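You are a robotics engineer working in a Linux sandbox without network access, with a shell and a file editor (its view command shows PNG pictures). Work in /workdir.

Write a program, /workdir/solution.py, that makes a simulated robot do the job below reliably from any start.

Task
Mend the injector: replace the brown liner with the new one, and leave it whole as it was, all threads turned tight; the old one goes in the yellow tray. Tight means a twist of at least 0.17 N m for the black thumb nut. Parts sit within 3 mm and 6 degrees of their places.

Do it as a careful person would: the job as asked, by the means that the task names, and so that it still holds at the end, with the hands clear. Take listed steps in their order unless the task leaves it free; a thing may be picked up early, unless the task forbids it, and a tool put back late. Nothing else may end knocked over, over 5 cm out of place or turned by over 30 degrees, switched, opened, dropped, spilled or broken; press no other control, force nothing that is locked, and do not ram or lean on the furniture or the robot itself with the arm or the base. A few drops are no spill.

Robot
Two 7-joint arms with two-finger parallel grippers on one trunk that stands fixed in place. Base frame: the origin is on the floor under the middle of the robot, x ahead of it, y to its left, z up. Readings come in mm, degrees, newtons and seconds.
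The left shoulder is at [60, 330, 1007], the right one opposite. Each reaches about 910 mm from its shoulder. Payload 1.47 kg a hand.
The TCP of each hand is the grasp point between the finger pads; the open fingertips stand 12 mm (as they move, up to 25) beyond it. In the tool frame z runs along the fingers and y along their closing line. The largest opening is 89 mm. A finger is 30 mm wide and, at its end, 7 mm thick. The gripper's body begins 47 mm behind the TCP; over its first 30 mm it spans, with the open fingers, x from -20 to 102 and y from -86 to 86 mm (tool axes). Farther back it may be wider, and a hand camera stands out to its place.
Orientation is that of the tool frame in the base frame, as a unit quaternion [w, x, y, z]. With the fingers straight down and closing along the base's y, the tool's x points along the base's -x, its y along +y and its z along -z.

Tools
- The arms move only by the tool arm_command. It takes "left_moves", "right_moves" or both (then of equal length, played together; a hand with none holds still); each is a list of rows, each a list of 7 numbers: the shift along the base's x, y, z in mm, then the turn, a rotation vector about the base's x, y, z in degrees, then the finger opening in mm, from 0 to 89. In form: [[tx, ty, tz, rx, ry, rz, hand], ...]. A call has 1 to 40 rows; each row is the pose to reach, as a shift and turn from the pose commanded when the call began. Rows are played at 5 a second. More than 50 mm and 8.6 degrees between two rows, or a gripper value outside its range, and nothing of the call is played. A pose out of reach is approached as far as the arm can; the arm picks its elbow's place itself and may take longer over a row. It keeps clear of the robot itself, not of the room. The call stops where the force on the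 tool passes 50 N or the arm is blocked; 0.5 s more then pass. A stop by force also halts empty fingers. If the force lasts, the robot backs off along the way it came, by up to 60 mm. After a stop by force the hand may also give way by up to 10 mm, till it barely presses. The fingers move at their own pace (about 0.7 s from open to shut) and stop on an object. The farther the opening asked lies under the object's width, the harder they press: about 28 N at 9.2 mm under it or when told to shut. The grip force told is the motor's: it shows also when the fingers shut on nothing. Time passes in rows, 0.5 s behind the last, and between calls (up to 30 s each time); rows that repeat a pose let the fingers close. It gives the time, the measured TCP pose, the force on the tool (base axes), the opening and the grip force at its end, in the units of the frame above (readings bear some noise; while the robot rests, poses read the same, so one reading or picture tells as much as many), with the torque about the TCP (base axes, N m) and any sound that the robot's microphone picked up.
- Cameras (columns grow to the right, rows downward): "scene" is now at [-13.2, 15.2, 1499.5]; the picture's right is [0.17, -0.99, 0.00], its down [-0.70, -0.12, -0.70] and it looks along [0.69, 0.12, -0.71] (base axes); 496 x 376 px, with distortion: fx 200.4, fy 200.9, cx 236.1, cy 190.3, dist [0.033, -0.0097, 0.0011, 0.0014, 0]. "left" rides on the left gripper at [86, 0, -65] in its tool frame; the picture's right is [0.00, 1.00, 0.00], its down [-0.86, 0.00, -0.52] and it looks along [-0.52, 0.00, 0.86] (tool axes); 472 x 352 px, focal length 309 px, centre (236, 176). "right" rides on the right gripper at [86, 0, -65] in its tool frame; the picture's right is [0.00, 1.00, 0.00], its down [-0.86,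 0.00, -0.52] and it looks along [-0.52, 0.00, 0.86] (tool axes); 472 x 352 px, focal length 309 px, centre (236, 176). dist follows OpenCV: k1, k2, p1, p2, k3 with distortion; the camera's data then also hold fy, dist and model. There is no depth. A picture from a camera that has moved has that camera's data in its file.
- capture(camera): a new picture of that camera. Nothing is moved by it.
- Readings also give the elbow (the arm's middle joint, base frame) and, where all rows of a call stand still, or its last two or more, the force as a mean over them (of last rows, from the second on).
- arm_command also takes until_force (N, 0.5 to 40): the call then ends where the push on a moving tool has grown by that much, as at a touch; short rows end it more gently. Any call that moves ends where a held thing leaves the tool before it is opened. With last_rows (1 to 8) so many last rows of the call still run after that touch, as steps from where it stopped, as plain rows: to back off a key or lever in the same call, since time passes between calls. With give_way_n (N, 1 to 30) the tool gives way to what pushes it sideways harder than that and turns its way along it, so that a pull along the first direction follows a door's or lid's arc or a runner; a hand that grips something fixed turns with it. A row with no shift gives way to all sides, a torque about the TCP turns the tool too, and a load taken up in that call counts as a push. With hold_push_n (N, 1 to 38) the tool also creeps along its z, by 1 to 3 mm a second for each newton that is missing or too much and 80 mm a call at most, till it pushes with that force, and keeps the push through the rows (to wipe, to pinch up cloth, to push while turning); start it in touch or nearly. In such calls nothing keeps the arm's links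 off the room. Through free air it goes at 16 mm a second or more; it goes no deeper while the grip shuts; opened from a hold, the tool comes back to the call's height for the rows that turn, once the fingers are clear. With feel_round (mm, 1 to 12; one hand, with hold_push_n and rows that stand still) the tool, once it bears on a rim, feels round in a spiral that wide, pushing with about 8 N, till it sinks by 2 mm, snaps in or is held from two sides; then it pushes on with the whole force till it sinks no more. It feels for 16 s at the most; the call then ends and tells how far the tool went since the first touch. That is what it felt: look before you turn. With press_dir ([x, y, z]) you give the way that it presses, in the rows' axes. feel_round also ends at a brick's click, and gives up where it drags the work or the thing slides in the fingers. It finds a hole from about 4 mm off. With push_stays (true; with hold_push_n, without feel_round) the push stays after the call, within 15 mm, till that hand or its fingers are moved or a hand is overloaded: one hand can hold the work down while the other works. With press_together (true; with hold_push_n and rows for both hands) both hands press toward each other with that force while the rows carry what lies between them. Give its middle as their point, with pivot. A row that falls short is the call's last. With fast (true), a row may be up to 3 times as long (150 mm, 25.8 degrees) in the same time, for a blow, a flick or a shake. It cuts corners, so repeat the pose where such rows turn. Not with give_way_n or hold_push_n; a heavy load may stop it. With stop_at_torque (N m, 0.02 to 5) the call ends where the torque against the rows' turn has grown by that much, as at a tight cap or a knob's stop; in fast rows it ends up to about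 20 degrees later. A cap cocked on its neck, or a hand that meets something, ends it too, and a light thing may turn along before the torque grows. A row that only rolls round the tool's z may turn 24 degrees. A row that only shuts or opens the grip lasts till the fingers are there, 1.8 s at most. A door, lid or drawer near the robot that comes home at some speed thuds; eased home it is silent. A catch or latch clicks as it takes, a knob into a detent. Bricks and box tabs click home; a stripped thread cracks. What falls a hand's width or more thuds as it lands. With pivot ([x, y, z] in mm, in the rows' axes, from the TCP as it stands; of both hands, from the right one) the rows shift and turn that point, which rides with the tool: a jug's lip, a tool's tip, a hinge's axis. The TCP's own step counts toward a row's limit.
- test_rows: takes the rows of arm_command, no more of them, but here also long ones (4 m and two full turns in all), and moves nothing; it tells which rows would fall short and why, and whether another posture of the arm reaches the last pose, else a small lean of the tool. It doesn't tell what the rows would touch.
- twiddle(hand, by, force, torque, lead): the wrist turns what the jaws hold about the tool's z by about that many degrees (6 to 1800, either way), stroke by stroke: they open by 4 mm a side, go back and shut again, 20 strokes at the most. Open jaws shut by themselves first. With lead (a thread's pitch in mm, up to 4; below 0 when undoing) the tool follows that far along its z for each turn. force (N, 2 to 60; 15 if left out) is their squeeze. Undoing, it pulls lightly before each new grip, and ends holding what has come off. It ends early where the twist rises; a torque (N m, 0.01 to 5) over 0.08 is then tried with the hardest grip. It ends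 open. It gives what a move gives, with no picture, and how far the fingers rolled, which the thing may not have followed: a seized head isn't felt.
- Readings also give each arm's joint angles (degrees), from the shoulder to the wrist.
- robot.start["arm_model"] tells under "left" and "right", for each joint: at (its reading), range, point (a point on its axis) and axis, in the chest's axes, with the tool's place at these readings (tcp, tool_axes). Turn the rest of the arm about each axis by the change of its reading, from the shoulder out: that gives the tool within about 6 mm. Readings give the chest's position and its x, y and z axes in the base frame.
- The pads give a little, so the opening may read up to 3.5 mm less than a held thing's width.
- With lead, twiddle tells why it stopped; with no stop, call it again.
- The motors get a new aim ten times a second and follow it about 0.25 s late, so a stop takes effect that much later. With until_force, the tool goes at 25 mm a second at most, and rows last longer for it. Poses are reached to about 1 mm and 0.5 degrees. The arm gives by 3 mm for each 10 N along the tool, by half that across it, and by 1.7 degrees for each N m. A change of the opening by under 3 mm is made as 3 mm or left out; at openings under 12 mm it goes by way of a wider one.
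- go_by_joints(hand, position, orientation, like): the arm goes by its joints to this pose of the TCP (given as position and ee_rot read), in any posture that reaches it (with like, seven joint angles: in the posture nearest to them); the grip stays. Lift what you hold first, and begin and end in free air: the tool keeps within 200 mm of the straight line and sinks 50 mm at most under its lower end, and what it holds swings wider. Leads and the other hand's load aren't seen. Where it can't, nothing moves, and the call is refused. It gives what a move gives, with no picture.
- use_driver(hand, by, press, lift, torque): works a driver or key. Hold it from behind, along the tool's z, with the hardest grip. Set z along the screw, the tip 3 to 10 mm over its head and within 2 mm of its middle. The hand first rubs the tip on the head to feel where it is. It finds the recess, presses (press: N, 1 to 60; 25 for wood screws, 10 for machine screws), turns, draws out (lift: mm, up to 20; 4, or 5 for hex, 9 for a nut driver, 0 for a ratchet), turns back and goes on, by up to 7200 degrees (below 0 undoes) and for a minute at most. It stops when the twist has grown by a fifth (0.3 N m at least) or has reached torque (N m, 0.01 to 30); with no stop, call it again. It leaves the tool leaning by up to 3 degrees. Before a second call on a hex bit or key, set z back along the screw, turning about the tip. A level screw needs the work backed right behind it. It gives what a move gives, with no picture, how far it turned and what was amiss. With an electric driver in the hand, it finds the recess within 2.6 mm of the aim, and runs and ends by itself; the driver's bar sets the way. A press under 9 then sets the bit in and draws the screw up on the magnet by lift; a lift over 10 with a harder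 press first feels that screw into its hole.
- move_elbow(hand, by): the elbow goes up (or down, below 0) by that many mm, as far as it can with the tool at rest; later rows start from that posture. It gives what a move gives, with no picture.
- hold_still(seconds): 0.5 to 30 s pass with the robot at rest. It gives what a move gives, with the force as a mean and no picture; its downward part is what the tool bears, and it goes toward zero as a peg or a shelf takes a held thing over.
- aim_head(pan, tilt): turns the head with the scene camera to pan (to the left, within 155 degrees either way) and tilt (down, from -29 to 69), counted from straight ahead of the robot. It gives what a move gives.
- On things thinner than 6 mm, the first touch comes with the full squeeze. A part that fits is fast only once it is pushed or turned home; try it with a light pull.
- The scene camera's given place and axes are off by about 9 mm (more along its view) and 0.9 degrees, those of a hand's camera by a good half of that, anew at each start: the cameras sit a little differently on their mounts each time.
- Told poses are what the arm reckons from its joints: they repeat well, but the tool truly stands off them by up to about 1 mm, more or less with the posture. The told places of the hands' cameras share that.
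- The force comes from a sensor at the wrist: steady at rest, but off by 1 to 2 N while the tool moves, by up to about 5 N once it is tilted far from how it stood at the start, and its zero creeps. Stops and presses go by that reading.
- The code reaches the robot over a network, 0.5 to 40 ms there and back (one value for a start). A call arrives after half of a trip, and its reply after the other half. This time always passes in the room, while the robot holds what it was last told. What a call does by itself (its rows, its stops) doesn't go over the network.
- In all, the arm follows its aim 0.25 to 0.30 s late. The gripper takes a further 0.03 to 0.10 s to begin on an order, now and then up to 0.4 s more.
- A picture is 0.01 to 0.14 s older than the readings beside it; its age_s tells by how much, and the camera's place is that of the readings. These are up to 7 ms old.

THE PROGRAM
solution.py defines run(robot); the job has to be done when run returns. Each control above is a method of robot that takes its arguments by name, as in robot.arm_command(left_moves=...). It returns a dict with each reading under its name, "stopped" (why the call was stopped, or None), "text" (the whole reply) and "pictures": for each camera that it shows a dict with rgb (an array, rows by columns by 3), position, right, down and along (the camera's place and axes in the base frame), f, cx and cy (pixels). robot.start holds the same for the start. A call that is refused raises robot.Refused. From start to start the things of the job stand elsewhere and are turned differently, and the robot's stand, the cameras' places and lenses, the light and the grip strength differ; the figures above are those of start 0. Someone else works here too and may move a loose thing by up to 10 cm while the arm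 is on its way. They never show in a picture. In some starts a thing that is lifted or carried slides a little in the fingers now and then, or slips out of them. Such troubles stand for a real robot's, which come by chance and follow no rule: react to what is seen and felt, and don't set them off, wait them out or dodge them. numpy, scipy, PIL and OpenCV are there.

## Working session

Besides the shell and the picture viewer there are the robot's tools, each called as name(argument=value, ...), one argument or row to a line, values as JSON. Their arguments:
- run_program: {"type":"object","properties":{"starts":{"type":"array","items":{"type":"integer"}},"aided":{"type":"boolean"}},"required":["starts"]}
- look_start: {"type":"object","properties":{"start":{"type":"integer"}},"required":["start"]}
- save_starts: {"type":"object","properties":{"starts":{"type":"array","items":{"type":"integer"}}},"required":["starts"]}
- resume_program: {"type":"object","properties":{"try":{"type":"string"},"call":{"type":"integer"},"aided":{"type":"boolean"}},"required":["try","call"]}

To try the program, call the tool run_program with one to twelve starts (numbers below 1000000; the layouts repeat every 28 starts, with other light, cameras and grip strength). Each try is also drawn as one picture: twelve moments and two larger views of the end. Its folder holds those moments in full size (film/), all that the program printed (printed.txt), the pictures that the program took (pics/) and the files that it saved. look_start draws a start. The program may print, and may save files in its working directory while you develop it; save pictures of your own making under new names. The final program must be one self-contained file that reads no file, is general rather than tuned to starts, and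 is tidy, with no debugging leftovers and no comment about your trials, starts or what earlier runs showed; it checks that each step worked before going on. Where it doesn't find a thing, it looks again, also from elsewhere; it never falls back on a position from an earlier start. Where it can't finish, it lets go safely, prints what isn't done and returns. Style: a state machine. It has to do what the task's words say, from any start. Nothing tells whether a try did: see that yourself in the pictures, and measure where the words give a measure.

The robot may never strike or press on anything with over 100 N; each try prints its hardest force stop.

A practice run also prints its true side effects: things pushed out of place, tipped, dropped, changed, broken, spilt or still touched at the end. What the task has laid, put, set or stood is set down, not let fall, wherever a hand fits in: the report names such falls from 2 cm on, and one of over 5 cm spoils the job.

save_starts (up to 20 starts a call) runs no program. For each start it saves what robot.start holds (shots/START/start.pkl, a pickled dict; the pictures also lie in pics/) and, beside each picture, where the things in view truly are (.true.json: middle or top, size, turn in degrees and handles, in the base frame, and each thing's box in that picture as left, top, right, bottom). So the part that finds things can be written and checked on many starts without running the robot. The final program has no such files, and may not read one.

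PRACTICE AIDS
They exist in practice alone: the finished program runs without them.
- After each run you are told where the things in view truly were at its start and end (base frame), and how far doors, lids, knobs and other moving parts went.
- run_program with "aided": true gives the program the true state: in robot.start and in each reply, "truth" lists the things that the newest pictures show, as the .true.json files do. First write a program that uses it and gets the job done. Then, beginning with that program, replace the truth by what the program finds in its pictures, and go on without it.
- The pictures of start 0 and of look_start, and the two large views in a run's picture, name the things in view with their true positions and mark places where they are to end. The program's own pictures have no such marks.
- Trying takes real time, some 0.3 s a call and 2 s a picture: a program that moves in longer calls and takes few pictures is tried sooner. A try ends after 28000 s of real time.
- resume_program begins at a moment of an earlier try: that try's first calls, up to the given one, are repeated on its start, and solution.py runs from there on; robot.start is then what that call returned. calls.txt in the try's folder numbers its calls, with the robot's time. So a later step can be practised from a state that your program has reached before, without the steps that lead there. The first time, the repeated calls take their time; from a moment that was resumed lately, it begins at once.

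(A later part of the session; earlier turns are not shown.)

```bash
cd /workdir/dev; cat p8_job.py
```

```text
# ---------------------------------------------------------------- the job

STROKE, SNUG, TIGHT = 270.0, 0.12, 0.17
SURVEY = [((430, 330, 1080), 45), ((470, 160, 1080), 15), ((480, -30, 1080), -10)]
MOST_TROUBLES, MOST_STEPS = 16, 260


class Job:
    """The state machine. Each state is a method that returns the next one."""

    def __init__(self, robot):
        self.robot = robot
        self.hand = Hand(robot, 'left')
        self.world = World(self.hand)
        self.planner = Planner(self.hand, self.world)
        self.part = None            # the part that is being worked on
        self.focus = None           # where the hand was at the last trouble
        self.pulled = np.zeros(3)   # how far the robot has slid the injector
        self.troubles = 0

    def run(self, state):
        steps = 0
        while state:
            dbg('==', state.__name__, self.part and self.part.name, self)
            steps += 1
            try:
                if steps > MOST_STEPS and state == self.decide:
                    raise Hopeless("the job doesn't get on")
                state = state()
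            except (Trouble, self.robot.Refused) as trouble:
                print(f'{state.__name__}: {trouble}')
                self.troubles += 1
                self.focus = self.hand.position
                if state == self.give_up:
                    state = self.report
                elif self.troubles > MOST_TROUBLES or isinstance(trouble, Hopeless):
                    state = self.give_up
                else:
                    state = self.recover

    # ---- moves that several states share

    def rise(self, pitch=None):
        """Takes the hand up over everything."""
        hand = self.hand
        height = self.world.cruising_height(hand.pitch if pitch is None else pitch)
        if hand.position[2] < height - 2:
            hand.go(hand.within_reach(at(hand.position, height), 3, hand.yaw, hand.pitch), pitch=hand.pitch)
        return height

    def travel(self, position, yaw, pitch=0.0):
        """Goes over everything to above a place, or as near to it as the arm reaches."""
        height = max(self.rise(pitch), position[2])
        self.hand.go(self.hand.within_reach(at(position, height), 3, yaw, pitch), yaw, pitch)

    def look_round(self, place, height, count=4):
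        """Pictures from over a place, with the hand rolled on between them."""
        hand = self.hand
        spot = hand.within_reach([min(place[0], self.world.back + 0.5 * (height - BENCH) - 140), place[1], height])
        way = 1 if hand.yaw - hand.mid_yaw(hand.position) < 0 else -1
        self.travel(spot, hand.mid_yaw(spot) - way * (180 - 180 / count))
        pictures = [hand.look()]
        for _ in range(count - 1):
            hand.roll(way * 360 / count)
            pictures.append(hand.look())
        return pictures

    def sink(self, position, careful=14.0, within=0.6):
        """Goes down to a place, slowly at the last. Tells by how much it fell short."""
        hand = self.hand
        if hand.position[2] > position[2] + careful + 2:
            if hand.move_to(position + careful * UP, 4.0, 5.0) > 2:
                return length(position - hand.position)
        hand.go(at(position, hand.position[2]), pitch=hand.pitch, within=within)
        return hand.move_to(position)

    def reach_down(self, position):
        short = self.sink(position)
        if short > 2:
            raise Trouble(f'the fingers met something {short:.0f} mm too early')

    def lift(self, height):
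        if self.hand.move_to(self.hand.position + height * UP, 6.0, 2.5) > 2:
            raise Trouble(f"{self.part.name} doesn't come free")

    def let_go(self, part, place):
        part.pose, part.place = self.world.pose_of(part), place
        self.hand.open_to(part.opening)

    def confirm(self, part):
        """Makes sure by a picture that a part sits in its place on the injector."""
        self.rise()
        picture = self.hand.look()
        self.world.sight_injector(picture)
        if not self.world.is_seated(part, [picture]):
            raise Trouble(f"{part.name} isn't seen in its place")

    # ---- finding the things

    def prepare(self):
        """Puts the right arm out of the way and brings the left one into a plain posture."""
        other = Hand(self.robot, 'right')
        other.unwind(np.array([330.0, -480.0, 1100.0]), -45)
        self.hand.unwind(np.array(SURVEY[0][0], float), SURVEY[0][1])
        return self.survey

    def survey(self):
        """Finds the things, and measures how the camera sits on the hand from views all round the injector."""
        hand, world = self.hand, self.world
        pictures = []
        for position, yaw in SURVEY:
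            hand.go(np.add(position, [15 * (self.troubles % 3), 40 * (self.troubles % 4), 0]), yaw, -12)
            pictures.append(hand.look())
        score, start = Plan(pictures).find_slab('teal', 150, 120, PLATE_TOP)
        dbg('slab', score)
        if score < 0.5:
            raise Trouble("the injector isn't seen")
        world.injector = start
        for height in (LOOKOUT, HOVER + 3):
            position = hand.within_reach(at(start[:3, 3], height))
            hand.go(position, hand.mid_yaw(position) + np.sign(hand.yaw - hand.mid_yaw(position)) * 135)
            pictures += self.look_round(position, height)
        start, mount = Plan(pictures[-8:-4]).find_slab('teal', 150, 120, PLATE_TOP)[1], hand.mount

        def locate(picture):
            return lambda n: (picture.tool @ mount @ nudge(n[:6]), start @ shift(*n[6:8]) @ turn(z=n[8]))

        numbers, marks = fit_edges([(picture, world.assembly(), [], locate(picture)) for picture in pictures],
                                   [10, 10, 10, 2, 2, 2, 8, 8, 5], [14, 10, 6, 4, 3, 2, 2])
        dbg('calibration', numbers, np.array([good / max(tried, 1) for good, tried in marks]) * 100)
        if any(good <= 0.55 * tried for good, tried in marks[-8:]):
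            raise Trouble("the views of the injector don't agree")
        hand.mount, world.injector = mount @ nudge(numbers[:6]), locate(pictures[0])(numbers)[1]
        for picture in pictures:
            picture.pose = picture.tool @ hand.mount
        plan = Plan(pictures)
        (tray_score, tray), (rod_score, holder) = plan.find_slab('yellow', 130, 110, 18), plan.find_rod('blue', 40, 78)
        dbg('injector', world.injector[:3, 3], yaw_of(world.injector), 'tray', tray_score, tray[:3, 3], 'holder', rod_score, holder[:3, 3])
        if tray_score < 0.5 or rod_score < 0.2:
            raise Trouble("the tray or the new liner isn't seen")
        world.tray = tray
        world.set_holder(holder)
        world.set_bench(plan)
        return self.decide

    def recover(self):
        """After a trouble: lets go of what isn't held properly, and takes the hand up."""
        hand, world = self.hand, self.world
        if world.room is None:
            hand.go(at(hand.position, max(hand.position[2], LOOKOUT)), within=30)
            return self.prepare
        if not hand.holding and self.part:
            world.lose(self.part)
            hand.open_to(max(self.part.opening, hand.width + 4))
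        self.rise()
        return self.search

    def search(self):
        """Looks the bench over for things that have been moved and for a lost part, from one place after another."""
        hand, world = self.hand, self.world
        self.part = part = world.first('hand') or world.first('lost')
        middle = world.injector[:3, 3]
        places = [self.focus, middle, *(middle + [x, y, 0] for x in (-60, 90) for y in (-220, 220, 420))]
        tried = []
        for place in places:
            if not hand.holding:
                hand.open_to(80)
                self.travel(at(hand.position, LOOKOUT), hand.yaw)
                if hand.contorted:
                    hand.unwind(hand.position, hand.mid_yaw(hand.position))
            pictures = self.look_round(place, HOVER if hand.holding else LOOKOUT)
            world.find_again(pictures)
            if not part or part.place != 'lost':
                return self.decide
            liking = -np.linalg.norm(Plan.GRID - at(self.focus, 0), axis=2) / 1000
            liking[(world.margin < 2) | (Plan.GRID[..., 0] > world.back + 10)] = -np.inf
            specks = Plan(pictures, world.scene(part)).find_specks(part.colour, part.width, liking)
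            for spot, _ in zip(specks, range(3)):
                if all(apart(spot, other) > 15 for other in tried):
                    tried.append(spot)
                    if self.inspect(part, spot):
                        return self.decide
        raise Hopeless(f"{part.name} isn't found where the hand can get at it")

    def inspect(self, part, spot):
        """Looks closely at a spot where a lost part may be. Tells whether it is there."""
        world = self.world
        pictures = self.look_round(spot, max(HOVER, spot[2] + 70))
        if apart(spot, world.injector[:3, 3]) < 90:
            world.sight_injector(*pictures)
            if world.is_seated(part, pictures):
                part.place = 'injector'
                return True
        over_tray = distance_to(placed(TRAY, world.tray), at(spot, BENCH + 2)) < 0
        if part is world.old and over_tray and world.lies_in_tray(part, pictures):
            part.place = 'tray'
            return True
        if not world.identify(part, pictures, spot):
            return False
        if part is not world.old and tilt_of(part.pose) < 6 and abs(part.pose[2, 3] - BENCH) < 2.5:
            part.pose, part.place = upright(part.pose), 'bench'
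        dbg('found', part.name, part.place, apply(part.pose, part.middle), tilt_of(part.pose), bearing(part.pose[:3, 2]))
        if self.planner.grasp(part, part.pose, part.place == 'bench'):
            return True
        world.lose(part)
        return False

    # ---- choosing the next step

    def decide(self):
        """Picks the next step from where the parts are."""
        world = self.world
        self.part = world.first('hand') or world.first('lost') or world.first('astray') or self.next_part()
        part = self.part
        if not part:
            return self.finish
        if part.place == 'hand':
            return self.discard if part is world.old else self.fit if part.square and part is self.next_part() else self.park
        if part.place == 'lost':
            self.focus = part.pose[:3, 3]
            return self.search
        if part.place != 'astray' and self.shortfall() > 0:
            self.part = None
            return self.pull_nearer
        if part.place == 'injector' and part.thread:
            return self.unscrew if world.old.place == 'injector' else self.tighten if part.thread == 'snug' else self.screw
        return self.take

    def next_part(self):
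        """The part whose turn it is: outermost first till the old liner is out, then innermost first."""
        world = self.world
        if world.old.place == 'injector':
            return world.first('injector')
        waiting = [part for part in (world.new, world.ring, world.head, *world.nuts) if part.place != 'injector' or part.thread in ('on', 'off')]
        return next(iter(waiting + [nut for nut in world.nuts if nut.thread != 'tight']), None)

    # ---- sliding the injector

    def shortfall(self):
        """By how much the injector stands too far off for the upright hand."""
        spots = [at(apply(self.world.injector, [x, 0, 0]), z) for x, z in ((STUD_X, HOVER), (-STUD_X, HOVER), (0, HOVER + 25))]
        return 6.0 - min(self.hand.slack(stance(spot, 0)) for spot in spots)

    def pull_nearer(self):
        self.slide_injector(-(self.shortfall() + 10) * heading(bearing(self.world.injector[:3, 3] - self.hand.shoulder)))
        return self.decide

    def slide_injector(self, way):
        """Takes the injector by its column, with the hand leaning for reach, and slides it over the bench."""
        hand, world = self.hand, self.world
        hand.open_to(62)
        for _ in range(2):
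            middle = world.injector[:3, 3]
            yaw = hand.mid_yaw(middle) + wrap(yaw_of(world.injector) - hand.mid_yaw(middle), 180)
            self.travel(middle, yaw, -25)
            world.sight_injector(hand.look())
        self.reach_down(at(world.injector[:3, 3] + 10 * heading(yaw), BENCH + 83))
        hand.grip(44.5)
        before = hand.position
        try:
            hand.slide(way, 4.0)
        finally:
            self.pulled += at(hand.position - before, 0)
            world.injector = shift(*at(hand.position - before, 0)) @ world.injector
            hand.open_to(62)
        self.rise()
        world.sight_injector(hand.look())

    # ---- the nuts

    def reach_nut(self, nut, way):
        """Brings the open fingers round a nut on its stud, with the wrist wound back for a stroke that way."""
        hand, world = self.hand, self.world
        hand.open_to(nut.opening)
        spot = world.pose_of(nut)[:3, 3]
        self.travel(spot, hand.mid_yaw(spot) - way * STROKE / 2)
        world.sight_injector(hand.look())
        height = BENCH + nut.seat[2, 3] + 8.5 + fingertip(nut.width)
        self.reach_down(at(world.pose_of(nut)[:3, 3], height))
        return height

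    def stroke(self, nut, degrees, **options):
        """Grips a nut and turns it. Tells whether it turned all the way."""
        whole = self.hand.roll(degrees, opening=nut.width - 10, **options)
        self.hand.check_grip(nut.width)
        self.hand.holding = False
        return whole

    def wind_back(self, nut, way, height):
        hand = self.hand
        hand.roll(hand.mid_yaw(hand.position) - way * STROKE / 2 - hand.yaw, opening=nut.opening, rise=height - hand.position[2])

    def unscrew(self):
        """Turns a nut back, stroke by stroke, till a light pull lifts it."""
        hand, world, nut = self.hand, self.world, self.part
        height = self.reach_nut(nut, 1)
        for stroke in range(14):
            self.stroke(nut, STROKE)
            if not hand.touch(4 * UP, 3.0, 1.0):
                dbg('off after', stroke + 1)
                nut.thread = 'off'
                self.hold(nut, shift(z=4) @ world.pose_of(nut), 0.0, True)
                self.lift(14)
                return self.decide
            self.wind_back(nut, 1, height)
        raise Trouble(f"{nut.name} doesn't come off")

    def screw(self):
        """Runs a nut down till it is snug."""
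        nut = self.part
        height = self.reach_nut(nut, -1)
        for stroke in range(12):
            if not self.stroke(nut, -STROKE, rise=-0.8, stop_at_torque=SNUG):
                dbg('snug after', stroke + 1)
                self.hand.open_to(nut.opening)
                nut.thread = 'snug'
                self.confirm(nut)
                return self.decide
            self.wind_back(nut, -1, height)
        raise Trouble(f"{nut.name} doesn't run down")

    def tighten(self):
        """Turns a snug nut on in small steps till the twist at the resting wrist is well over what is asked."""
        hand, nut = self.hand, self.part
        self.reach_nut(nut, -1)
        nut.thread = 'on'
        hand.play([[0] * 6] * 3)
        zero = hand.twist
        self.stroke(nut, 0)
        for turned in np.arange(5, STROKE, 5):
            hand.roll(-5)
            dbg('twist', turned, hand.twist - zero)
            if hand.twist - zero > TIGHT + (0.1 if turned < 120 else 0.05):
                hand.open_to(nut.opening)
                nut.thread = 'tight'
                self.confirm(nut)
                return self.decide
        raise Trouble(f"{nut.name} doesn't get tight")

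    # ---- carrying parts

    def hold(self, part, pose, lean, square):
        """Notes how a part sits in the shut fingers."""
        self.hand.check_grip(part.width)
        part.pose, part.place, part.lean, part.square = inverse(self.hand.pose) @ pose, 'hand', lean, square
        gripped = apply(part.pose, np.mean(part.span) * UP)
        part.pose = shift(y=-gripped[1]) @ part.pose
        dbg('held', gripped, self.hand.width, lean, square)

    def sight_standing(self, part):
        """Looks at a standing part from two sides or, if that leaves a doubt, from four."""
        for count, doubt in ((2, 0.1), (4, 0.0)):
            pictures = self.look_round(part.pose[:3, 3], HOVER, count)
            pose, share = self.world.sight_part(part, pictures, part.pose, [8, 8, 0, 0, 0, 10 * (part is self.world.head)])
            if share > part.least_share + doubt:
                part.pose = pose
                return
        raise Trouble(f"{part.name} isn't where it was")

    def take(self):
        """Looks at a part, grips it and lifts it free."""
        hand, world, part = self.hand, self.world, self.part
        hand.open_to(part.opening)
        spot, plain = world.pose_of(part)[:3, 3], part.place != 'astray'
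        if part.place == 'injector':
            self.travel(spot, hand.easy_yaw(spot, yaw_of(world.injector)))
            world.sight_injector(hand.look())
        elif plain:
            self.sight_standing(part)
        pose = world.pose_of(part)
        grasp = self.planner.grasp(part, pose, plain)
        if not grasp:
            raise Trouble(f'the hand has no way to grip {part.name}')
        position, yaw, pitch, lean, stands = grasp
        part.misses += [(yaw, pitch)] * (not plain)
        self.travel(position, yaw, pitch)
        self.reach_down(position)
        hand.grip(part.width)
        if part.reversible and (stance(position, yaw, lean) @ inverse(stance(position, yaw, pitch)) @ pose)[2, 2] < 0:
            pose = part.turned_over(pose)
        top = HOLDER_TOP if part.place == 'holder' else part.rim if pose[2, 3] > BENCH + 14 else 0.0
        self.hold(part, pose, lean, stands and (part is world.new or plain and not pitch))
        self.lift(max(8.0, BENCH + top + 6 - pose[2, 3]))
        part.misses = []
        return self.decide

    def park(self):
        """Sets the held part down on the bench."""
        hand, world, part = self.hand, self.world, self.part
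        position, yaw, pitch = self.planner.parking(part)
        self.travel(position, yaw, pitch)
        short = self.sink(position - 9 * UP, 24, 1.5)
        dbg('short', short)
        if not 0 < short < 22:
            world.room[np.linalg.norm(Plan.GRID - at(position, 0), axis=2) < 50] = 0
            raise Trouble(f"{part.name} didn't come to rest on the bench")
        if not part.square:
            hand.slide(UP)
        self.let_go(part, 'bench' if part.square and short < 12 else 'lost')
        part.pose = upright(part.pose)
        self.rise()
        return self.decide

    def discard(self):
        """Lays the old liner in the tray, and looks whether it lies there."""
        hand, world, part = self.hand, self.world, self.part
        for _ in range(2):
            choice = self.planner.discarding(part)
            if not choice:
                raise Trouble('the hand has no way to the tray')
            self.travel(*choice)
            world.sight_tray(hand.look())
        short = self.sink(choice[0] - 8 * UP, 24, 1.5)
        dbg('short', short)
        if short > 20:
            raise Trouble(f'{part.name} met something over the tray')
        hand.slide(2.5 * UP)
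        self.let_go(part, 'tray')
        hand.move_to(hand.position + 25 * UP, 4.0, 5.0)
        self.rise()
        hand.open_to(80)
        picture = hand.look()
        world.sight_tray(picture)
        if not world.lies_in_tray(part, [picture]):
            raise Trouble(f"{part.name} isn't seen in the tray")
        return self.decide

    def fit(self):
        """Puts the held part in its place on the injector."""
        hand, world, part = self.hand, self.world, self.part
        depth = part.rim - world.seat_of(part)[2, 3]
        for attempt in range(4):
            self.line_up(part, 12, attempt == 0)
            picture = hand.look()
            world.sight_injector(picture)
            self.sight_held(part, picture)
            self.line_up(part, 6)
            if not self.sink(hand.position - (world.gap_under(part) + 8) * UP, 44):
                raise Trouble(f'{part.name} met nothing where its seat should be')
            dbg('gap', world.gap_under(part), hand.reading('ft_force'))
            if attempt and world.gap_under(part) > depth - 3:
                self.feel_in()
            if 2.5 < world.gap_under(part) < depth - 3:
                hand.move_to(hand.position - (world.gap_under(part) + 2) * UP, 7.0)
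                dbg('pushed', world.gap_under(part), hand.reading('ft_force'))
            if world.gap_under(part) < min(depth / 2, DROP + 5):
                self.let_go(part, 'injector')
                hand.move_to(hand.position + 12 * UP, 4.0, 5.0)
                self.confirm(part)
                return self.decide
            self.lift(depth + 6 - world.gap_under(part))
        part.square = False
        raise Trouble(f"{part.name} doesn't go into its place")

    def sight_held(self, part, picture):
        """Corrects from a picture how a part sits in the fingers, where it may have slid."""
        hand, world = self.hand, self.world
        pose = world.pose_of(part)
        frame = shift(*apply(pose, np.mean(part.span) * UP)) @ turn(z=hand.yaw)
        pose, share = world.sight_part(part, [picture], pose, [0.7, 0.5, 3, 0, 0, 3 * (part is world.head)], (8, 5, 3, 2), frame)
        if share > part.least_share + 0.1:
            part.pose = inverse(hand.pose) @ pose

    def line_up(self, part, gap, from_afar=False):
        """Holds a part with this gap over its place on the injector."""
        hand, world = self.hand, self.world
        yaw = self.planner.fitting_yaw(part) if from_afar or not part.lean else hand.yaw
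        position = apply(world.injector, at(part.seat[:3, 3], part.rim + gap)) - (stance([0, 0, 0], yaw, part.lean) @ part.pose)[:3, 3]
        if from_afar:
            self.travel(position, yaw, part.lean)
        hand.go(position, yaw, part.lean, within=1.5 if gap > 6 else 0.4)

    def feel_in(self):
        """Feels round for the hole with the part resting on its rim."""
        self.hand.play([[0] * 6] * 5, hold_push_n=5.0, feel_round=4.0, press_dir=[0.0, 0.0, -1.0])
        dbg('felt', self.hand.reply['stopped'])

    # ---- ending

    def finish(self):
        """Slides the injector back if it was pulled nearer, looks it over once more and takes the hand away."""
        world = self.world
        if length(self.pulled) > 15:
            self.slide_injector(-self.pulled)
        pictures = self.look_round(world.injector[:3, 3], HOVER, 2)
        world.sight_injector(*pictures)
        for self.part in (world.head, *world.nuts):
            if not world.is_seated(self.part, pictures):
                raise Trouble(f"{self.part.name} isn't seen in its place")
        self.part = None
        self.travel(np.array(SURVEY[0][0], float), 90)
        return self.report

    def give_up(self):
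        """Sets down what the hand holds and takes the hand away."""
        self.part = self.world.first('hand')
        if self.hand.holding and self.part:
            self.park()
        self.hand.open_to(max(self.hand.opening, min(self.hand.width + 10, 89)))
        if self.world.room is not None:
            self.travel(np.array(SURVEY[0][0], float), 90)
        return self.report

    def report(self):
        world = self.world
        undone = [f'{part.name} is not in its place' for part in world.parts if part.place != ('tray' if part is world.old else 'injector')]
        undone += [f'{nut.name} has not been tightened' for nut in world.nuts if nut.thread != 'tight']
        print('Not done: ' + '; '.join(undone) + '.' if undone else 'The injector is mended.')


def run(robot):
    job = Job(robot)
    job.run(job.prepare)
```

```bash
cd /workdir/dev; cat p1_geom.py p2_model.py p3_fit.py
```

```text
import cv2
import numpy as np
from scipy.spatial.transform import Rotation

BENCH = 750.0
UP = np.array([0.0, 0.0, 1.0])


# ---------------------------------------------------------------- poses (4 x 4 matrices, mm and degrees)

def shift(x=0.0, y=0.0, z=0.0):
    pose = np.eye(4)
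    pose[:3, 3] = x, y, z
    return pose


def turn(x=0.0, y=0.0, z=0.0):
    pose = np.eye(4)
    pose[:3, :3] = Rotation.from_rotvec([x, y, z], degrees=True).as_matrix()
    return pose


def inverse(pose):
    back = np.eye(4)
    back[:3, :3] = pose[:3, :3].T
    back[:3, 3] = -pose[:3, :3].T @ pose[:3, 3]
    return back


def apply(pose, points):
    return np.asarray(points, float) @ pose[:3, :3].T + pose[:3, 3]


def nudge(six):
    return shift(*six[:3]) @ turn(*six[3:])


def rotvec(pose):
    return Rotation.from_matrix(pose[:3, :3]).as_rotvec(degrees=True)


def bearing(vector):
    return float(np.degrees(np.arctan2(vector[1], vector[0])))


def heading(degrees):
    return np.array([np.cos(np.radians(degrees)), np.sin(np.radians(degrees)), 0.0])


def wrap(degrees, period=360.0):
    return (degrees + period / 2) % period - period / 2


def length(vector):
    return float(np.linalg.norm(vector))


def at(position, height):
    return np.array([position[0], position[1], height], float)


def yaw_of(pose):
    return bearing(pose[:3, 0])


def tilt_of(pose):
    return float(np.degrees(np.arccos(np.clip(pose[2, 2], -1, 1))))


def upright(pose):
    """The pose of standing on the bench at that place."""
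    return shift(*at(pose[:3, 3], BENCH)) @ turn(z=yaw_of(pose))


def apart(one, other):
    """The distance between two places as seen from above."""
    return length(np.subtract(one[:2], other[:2]))


# ---------------------------------------------------------------- shapes

def disc(diameter, x=0.0, corners=24):
    angles = np.arange(corners) * 2 * np.pi / corners
    return np.stack([x + diameter / 2 * np.cos(angles), diameter / 2 * np.sin(angles)], 1)


def slab(long, wide, radius=0.0):
    points = []
    for quarter, (sx, sy) in enumerate([(1, 1), (-1, 1), (-1, -1), (1, -1)]):
        middle = np.array([sx * (long / 2 - radius), sy * (wide / 2 - radius)])
        for angle in np.linspace(0, 90, 5) if radius else [0]:
            points.append(middle + radius * heading(90 * quarter + angle)[:2])
    return np.array(points)


class Prism:
    """A convex outline drawn out from z = low to z = high. A flat one is a mark on a face."""

    def __init__(self, colour, outline, low, high):
        self.colour, self.outline, self.low, self.high = colour, outline, low, high
        sides = np.roll(outline, -1, 0) - outline
        normals = np.stack([sides[:, 1], -sides[:, 0], 0 * sides[:, 0]], 1)
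        normals /= np.linalg.norm(normals, axis=1)[:, None]
        self.normals = np.vstack([normals, UP, -UP])
        self.offsets = np.r_[(normals[:, :2] * outline).sum(1), high, -low]
        self.middle = np.r_[outline.mean(0), (low + high) / 2]

    def entry(self, eye, rays, grow=0.0):
        """For each ray, the multiple of it at which it enters the prism (inf for a miss)."""
        room = self.offsets + grow - self.normals @ eye
        rate = rays @ self.normals.T
        rate[np.abs(rate) < 1e-9] = 1e-9
        reach = room / rate
        enter = np.where(rate < 0, reach, -np.inf).max(1)
        leave = np.where(rate > 0, reach, np.inf).min(1)
        return np.where((enter <= leave + 1e-9) & (leave > 0), enter, np.inf)

    def distance(self, points):
        return (points @ self.normals.T - self.offsets).max(-1)

    def corners(self):
        return np.vstack([np.c_[self.outline, np.full(len(self.outline), z)] for z in (self.low, self.high)])

    def silhouette(self, eye, spacing):
        """Points on the outline seen from the eye, and the outline's direction at each."""
        count = len(self.outline)
        facing = self.normals @ eye > self.offsets
        side, lower, upper = facing[:count], *np.split(self.corners(), 2)
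        if self.low == self.high:
            edges = [(upper, np.roll(upper, -1, 0), np.full(count, facing[-2]))]
        else:
            edges = [(upper, np.roll(upper, -1, 0), side != facing[-2]),
                     (lower, np.roll(lower, -1, 0), side != facing[-1]),
                     (lower, upper, side != np.roll(side, 1))]
        points, tangents = [np.zeros((0, 3))], [np.zeros((0, 3))]
        for starts, ends, used in edges:
            for start, end in zip(starts[used], ends[used]):
                span = length(end - start)
                steps = max(1, int(span / spacing))
                points.append(start + np.outer((np.arange(steps) + 0.5) / steps, end - start))
                tangents.append(np.tile((end - start) / span, (steps, 1)))
        return np.vstack(points), np.vstack(tangents)


def corners_of(shape):
    return np.vstack([prism.corners() for prism in shape])


def edges_of(shape, spacing=4.0):
    """Points along all edges of a shape."""
    points = []
    for prism in shape:
        lower, upper = np.split(prism.corners(), 2)
        for starts, ends in ((lower, upper), (lower, np.roll(lower, 1, 0)), (upper, np.roll(upper, 1, 0))):
            count = int(np.linalg.norm(ends - starts, axis=1).max() / spacing) + 1
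            points.append(np.linspace(starts, ends, count, endpoint=False).reshape(-1, 3))
    return np.vstack(points)


def moved(shape, x=0.0, z=0.0):
    return [Prism(prism.colour, prism.outline + [x, 0], prism.low + z, prism.high + z) for prism in shape]


# Each shape stands on z = 0 of its own frame. The injector's bar runs along its x.
PLATE_TOP, FLANGE_TOP, STUD_TOP, STUD_X = 10.5, 76.0, 99.0, 45.0
LINER_LENGTH, HOLDER_TOP, HOLDER_FLOOR, TRAY_FLOOR, TRAY_RIM = 78.0, 35.0, 4.0, 4.0, 24.0
BODY = [Prism('teal', slab(150, 120), 0, PLATE_TOP),
        Prism('column', slab(48, 44.5, 3), PLATE_TOP, 68.5),
        Prism('grey', slab(115, 36.5, 9), 68.5, FLANGE_TOP),
        *(Prism('steel', disc(5, x, 8), FLANGE_TOP, STUD_TOP) for x in (STUD_X, -STUD_X))]
HEAD = [Prism('grey', slab(112, 30.2, 8), 0, 10), Prism('grey', disc(23), 10, 23),
        Prism('green', disc(20.3), 23, 35.5), Prism('red', disc(5.2, 0, 12), 36, 36),
        *(Prism('hole', disc(5.5, x, 12), 10, 10) for x in (STUD_X, -STUD_X))]
NUT = [Prism('black', disc(13), 0, 6.5), Prism('black', disc(24.4), 6.5, 20)]
RING = [Prism('black', disc(15.7), 0, 8.6)]
OLD_LINER = [Prism('brown', disc(6.35, 0, 12), 0, LINER_LENGTH)]
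NEW_LINER = [Prism('blue', disc(6.35, 0, 12), 0, LINER_LENGTH)]
WORKTOP = [Prism('bench', slab(4000, 4000), -100, 0)]
HOLDER = [Prism('white', disc(92), 0, HOLDER_TOP)]
TRAY = [Prism('yellow', slab(130, 110), 0, TRAY_FLOOR),
        *(Prism('yellow', slab(4, 110) + [x, 0], 0, TRAY_RIM) for x in (63, -63)),
        *(Prism('yellow', slab(130, 4) + [0, y], 0, TRAY_RIM) for y in (53, -53))]


def fingertip(opening):
    """How far the fingertips stand beyond the TCP."""
    return float(np.interp(opening, [25, 33, 40, 60, 89], [24.7, 24.2, 23.7, 20.6, 11.6]))


def finger_shape(opening, grow=0.0):
    """Pads, ribs and links of both fingers in the tool's frame."""
    tip, shape = fingertip(opening), []
    for side in (1, -1):
        for wide, thick, low, high in ((30, 7, tip - 40, tip), (22, 12.5, tip - 40, tip - 9), (30, 38, -60, tip - 32)):
            outline = slab(wide + 2 * grow, thick + grow) + [0, side * (opening + thick + grow) / 2]
            shape.append(Prism('finger', outline, low, high + grow))
    return shape


def gripper_shape(opening):
    """The fingers and, with some room to spare, the gripper's body and the wrist, in the tool's frame."""
    return finger_shape(opening) + [Prism('body', slab(136, 184) + [41, 0], -77, -43),
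                                    Prism('body', slab(160, 184) + [29, 0], -160, -72), Prism('body', slab(120, 120), -320, -160)]


def contrast_table():
    """The step of colour, as weights of red, green and blue, from a face to what lies beside it."""
    brightness = np.ones(3) / 3
    table = {('red', 'green'): np.array([-0.5, 0.5, 0.0]), ('hole', 'grey'): brightness}
    for dark in ('black', 'teal', 'brown'):
        for light in ('grey', 'bench', 'white', 'yellow'):
            table[dark, light], table[light, dark] = brightness, -brightness
    for light in ('grey', 'bench', 'white'):
        table['green', light] = np.array([0.7, -0.3, 0.0])
        table['blue', light] = np.array([0.7, 0.0, -0.3])
    table['green', 'yellow'] = table['blue', 'yellow'] = np.array([1.0, 0.0, 0.0])
    table['yellow', 'bench'] = np.array([-0.3, 0.0, 1.0])
    table['grey', 'bench'] = np.array([0.6, 0.4, -0.6])
    table['green', 'teal'] = np.array([0.0, -1.0, 0.5])
    table['black', 'teal'] = np.array([0.0, 0.5, 0.5])
    table['blue', 'teal'] = np.array([0.0, 0.0, -1.0])
    table['brown', 'teal'] = np.array([-0.5, 0.25, 0.25])
    return table


CONTRAST = contrast_table()
WEAK_EDGE = 3.0
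PIXEL_ORIGIN = -0.5


# ---------------------------------------------------------------- pictures and fitting shapes to them

class Picture:
    """A picture with its camera's pose (x right, y down, z along the view)."""

    def __init__(self, data):
        self.rgb = np.asarray(data['rgb'], np.float32)
        self.focal = np.array([data['f'], data.get('fy', data['f'])], float)
        self.centre = np.array([data['cx'], data['cy']], float)
        self.dist = np.array(data.get('dist', np.zeros(5)), float)
        self.told = shift(*data['position'])
        axes = np.stack([data['right'], data['down'], data['along']], 1)
        self.told[:3, :3] = Rotation.from_matrix(axes).as_matrix()
        self.pose = self.told
        self.tool = None
        self.fingers = []

    def pixels(self, local):
        """Pixel places of points given in the camera's own frame."""
        x, y = (local[..., axis] / np.maximum(local[..., 2], 1.0) for axis in (0, 1))
        k1, k2, p1, p2, _ = self.dist
        r2 = np.minimum(x * x + y * y, 4.0)
        gain = 1 + k1 * r2 + k2 * r2 * r2
        bent = np.stack([x * gain + 2 * p1 * x * y + p2 * (r2 + 2 * x * x),
                         y * gain + p1 * (r2 + 2 * y * y) + 2 * p2 * x * y], -1)
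        return bent * self.focal + self.centre + PIXEL_ORIGIN

    def project(self, points):
        return self.pixels(apply(inverse(self.pose), points))

    def rays(self, pixels):
        flat = (np.asarray(pixels, float) - self.centre - PIXEL_ORIGIN) / self.focal
        return np.c_[flat, np.ones(len(flat))] @ self.pose[:3, :3].T

    def inside(self, pixels, margin=0.0):
        size = np.array(self.rgb.shape[1::-1]) - 1
        return ((pixels >= margin) & (pixels <= size - margin)).all(-1)

    def sample(self, pixels):
        pixels = pixels.astype(np.float32)
        return cv2.remap(self.rgb, pixels[..., 0], pixels[..., 1], cv2.INTER_LINEAR, borderMode=cv2.BORDER_REPLICATE)


def cast(picture, pixels, scene):
    """For each pixel, the index in the scene (a list of prisms with poses) of what it shows, or -1, and its depth."""
    rays, eye = picture.rays(pixels), picture.pose[:3, 3]
    depths = np.full((len(scene) + 1, len(rays)), 1e6)
    for index, (prism, pose) in enumerate(scene):
        grow = 0.05 if prism.low == prism.high else 0.0
        back = inverse(pose)
        depths[index + 1] = prism.entry(apply(back, eye), rays @ back[:3, :3].T, grow)
    return depths.argmin(0) - 1, depths.min(0)


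def placed(shape, pose):
    return [(prism, pose) for prism in shape]


def distance_to(scene, points):
    """How far each point is from the nearest prism of the scene; below 0 inside it."""
    return np.min([prism.distance(apply(inverse(pose), points)) for prism, pose in scene], 0)


def edge_samples(picture, shape, pose, others, spacing):
    """Where the shape's outline should show with clear contrast: its points in the shape's frame, the
    outward direction in the picture and the expected step of colour."""
    scene = placed(shape, pose) + others + picture.fingers
    eye = apply(inverse(pose), picture.pose[:3, 3])
    found = [(index, *prism.silhouette(eye, spacing)) for index, prism in enumerate(shape)]
    owner = np.concatenate([np.full(len(points), index) for index, points, _ in found])
    points, tangents = (np.vstack([item[k] for item in found]) for k in (1, 2))
    pixels = picture.project(apply(pose, points))
    along = picture.project(apply(pose, points + 0.1 * tangents)) - pixels
    along /= np.linalg.norm(along, axis=1)[:, None] + 1e-9
    outward = np.stack([along[:, 1], -along[:, 0]], 1)
    middles = picture.project(apply(pose, np.array([prism.middle for prism in shape])))[owner]
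    outward *= np.sign(((pixels - middles) * outward).sum(1))[:, None]
    probes = [pixels + outward * offset for offset in (-0.3, -2.0, 0.3, 3.0)]
    shown = cast(picture, np.vstack(probes), scene)[0].reshape(4, -1)
    names = np.array([prism.colour for prism, _ in scene] + ['bench'])[shown]
    keep = picture.inside(pixels, 4) & (shown[0] == owner) & (names[1] == names[0]) & (names[2] == names[3])
    steps = np.array([CONTRAST.get(pair, np.zeros(3)) for pair in zip(names[0], names[3])]).reshape(-1, 3)
    keep &= steps.any(1)
    return points[keep], outward[keep], steps[keep]


def find_edges(picture, pixels, outward, steps, radius):
    """How far outward of each pixel the edge lies, and how strong it is."""
    offsets = np.arange(-radius - 1, radius + 1.01, 0.5)
    along = np.stack([-outward[:, 1], outward[:, 0]], 1)
    line = pixels[:, None] + outward[:, None] * offsets[None, :, None]
    colours = sum(picture.sample(line + along[:, None] * side) for side in (-1, 0, 1)) / 3
    profile = (colours * steps[:, None]).sum(2)
    slope = profile[:, 2:] - profile[:, :-2]
    nearness = 1 - 0.3 * (offsets[2:-2] / radius) ** 2
    best = (slope[:, 1:-1] * nearness).argmax(1) + 1
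    before, peak, after = (slope[np.arange(len(best)), best + k] for k in (-1, 0, 1))
    fine = np.clip(0.5 * (after - before) / np.maximum(2 * peak - before - after, 1e-6), -1, 1)
    return offsets[best + 1] + 0.5 * fine, peak


def fit_edges(items, sigmas, radii, spacing=2.5):
    """Finds the numbers that lay the shapes' outlines on the pictures' edges.

    Each item is (picture, shape, others, locate); locate(numbers) gives the camera's pose and the
    shape's. The numbers start at zero and are held there loosely by their sigmas. Returns them and, for
    each item, how many of its outline's points lie on an edge, and how many were tried."""
    sigmas = np.array(sigmas, float)
    numbers = np.zeros(len(sigmas))

    def pixels_of(picture, locate, points, values):
        camera, pose = locate(values)
        return picture.pixels(apply(inverse(camera) @ pose, points))

    for radius in radii:
        rows, misses, weights, owners = [], [], [], []
        for index, (picture, shape, others, locate) in enumerate(items):
            picture.pose, pose = locate(numbers)
            points, outward, steps = edge_samples(picture, shape, pose, others, spacing)
            if len(points):
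                pixels = pixels_of(picture, locate, points, numbers)
                miss, strength = find_edges(picture, pixels, outward, steps, radius)
                moved = [pixels_of(picture, locate, points, numbers + 0.01 * unit) for unit in np.eye(len(numbers))]
                rows.append(np.stack([((new - pixels) * outward).sum(1) / 0.01 for new in moved], 1))
                misses.append(miss)
                weights.append(np.clip((strength - WEAK_EDGE) / (2 * WEAK_EDGE), 0, 1))
                owners.append(np.full(len(points), index))
        if not rows:
            return numbers, [(0, 0)] * len(items)
        jacobian, miss, weight, owner = np.vstack(rows), *map(np.concatenate, (misses, weights, owners))
        step = np.zeros(len(numbers))
        for scale in np.geomspace(radius, max(0.5, radius / 6), 6):
            trust = weight / (1 + ((miss - jacobian @ step) / scale) ** 2) ** 2
            step = np.linalg.solve(jacobian.T * trust @ jacobian + np.diag(sigmas ** -2),
                                   jacobian.T @ (trust * miss) - numbers / sigmas ** 2)
        numbers = numbers + step
    good = (np.abs(miss - jacobian @ step) < 1.0) & (weight > 0)
    return numbers, [(good[owner == k].sum(), (owner == k).sum()) for k in range(len(items))]


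def pooled(marks):
    """The share and the count of points on an edge, over all pictures of a fit."""
    count, total = np.sum(marks, 0)
    return count / max(total, 1), int(count)
```

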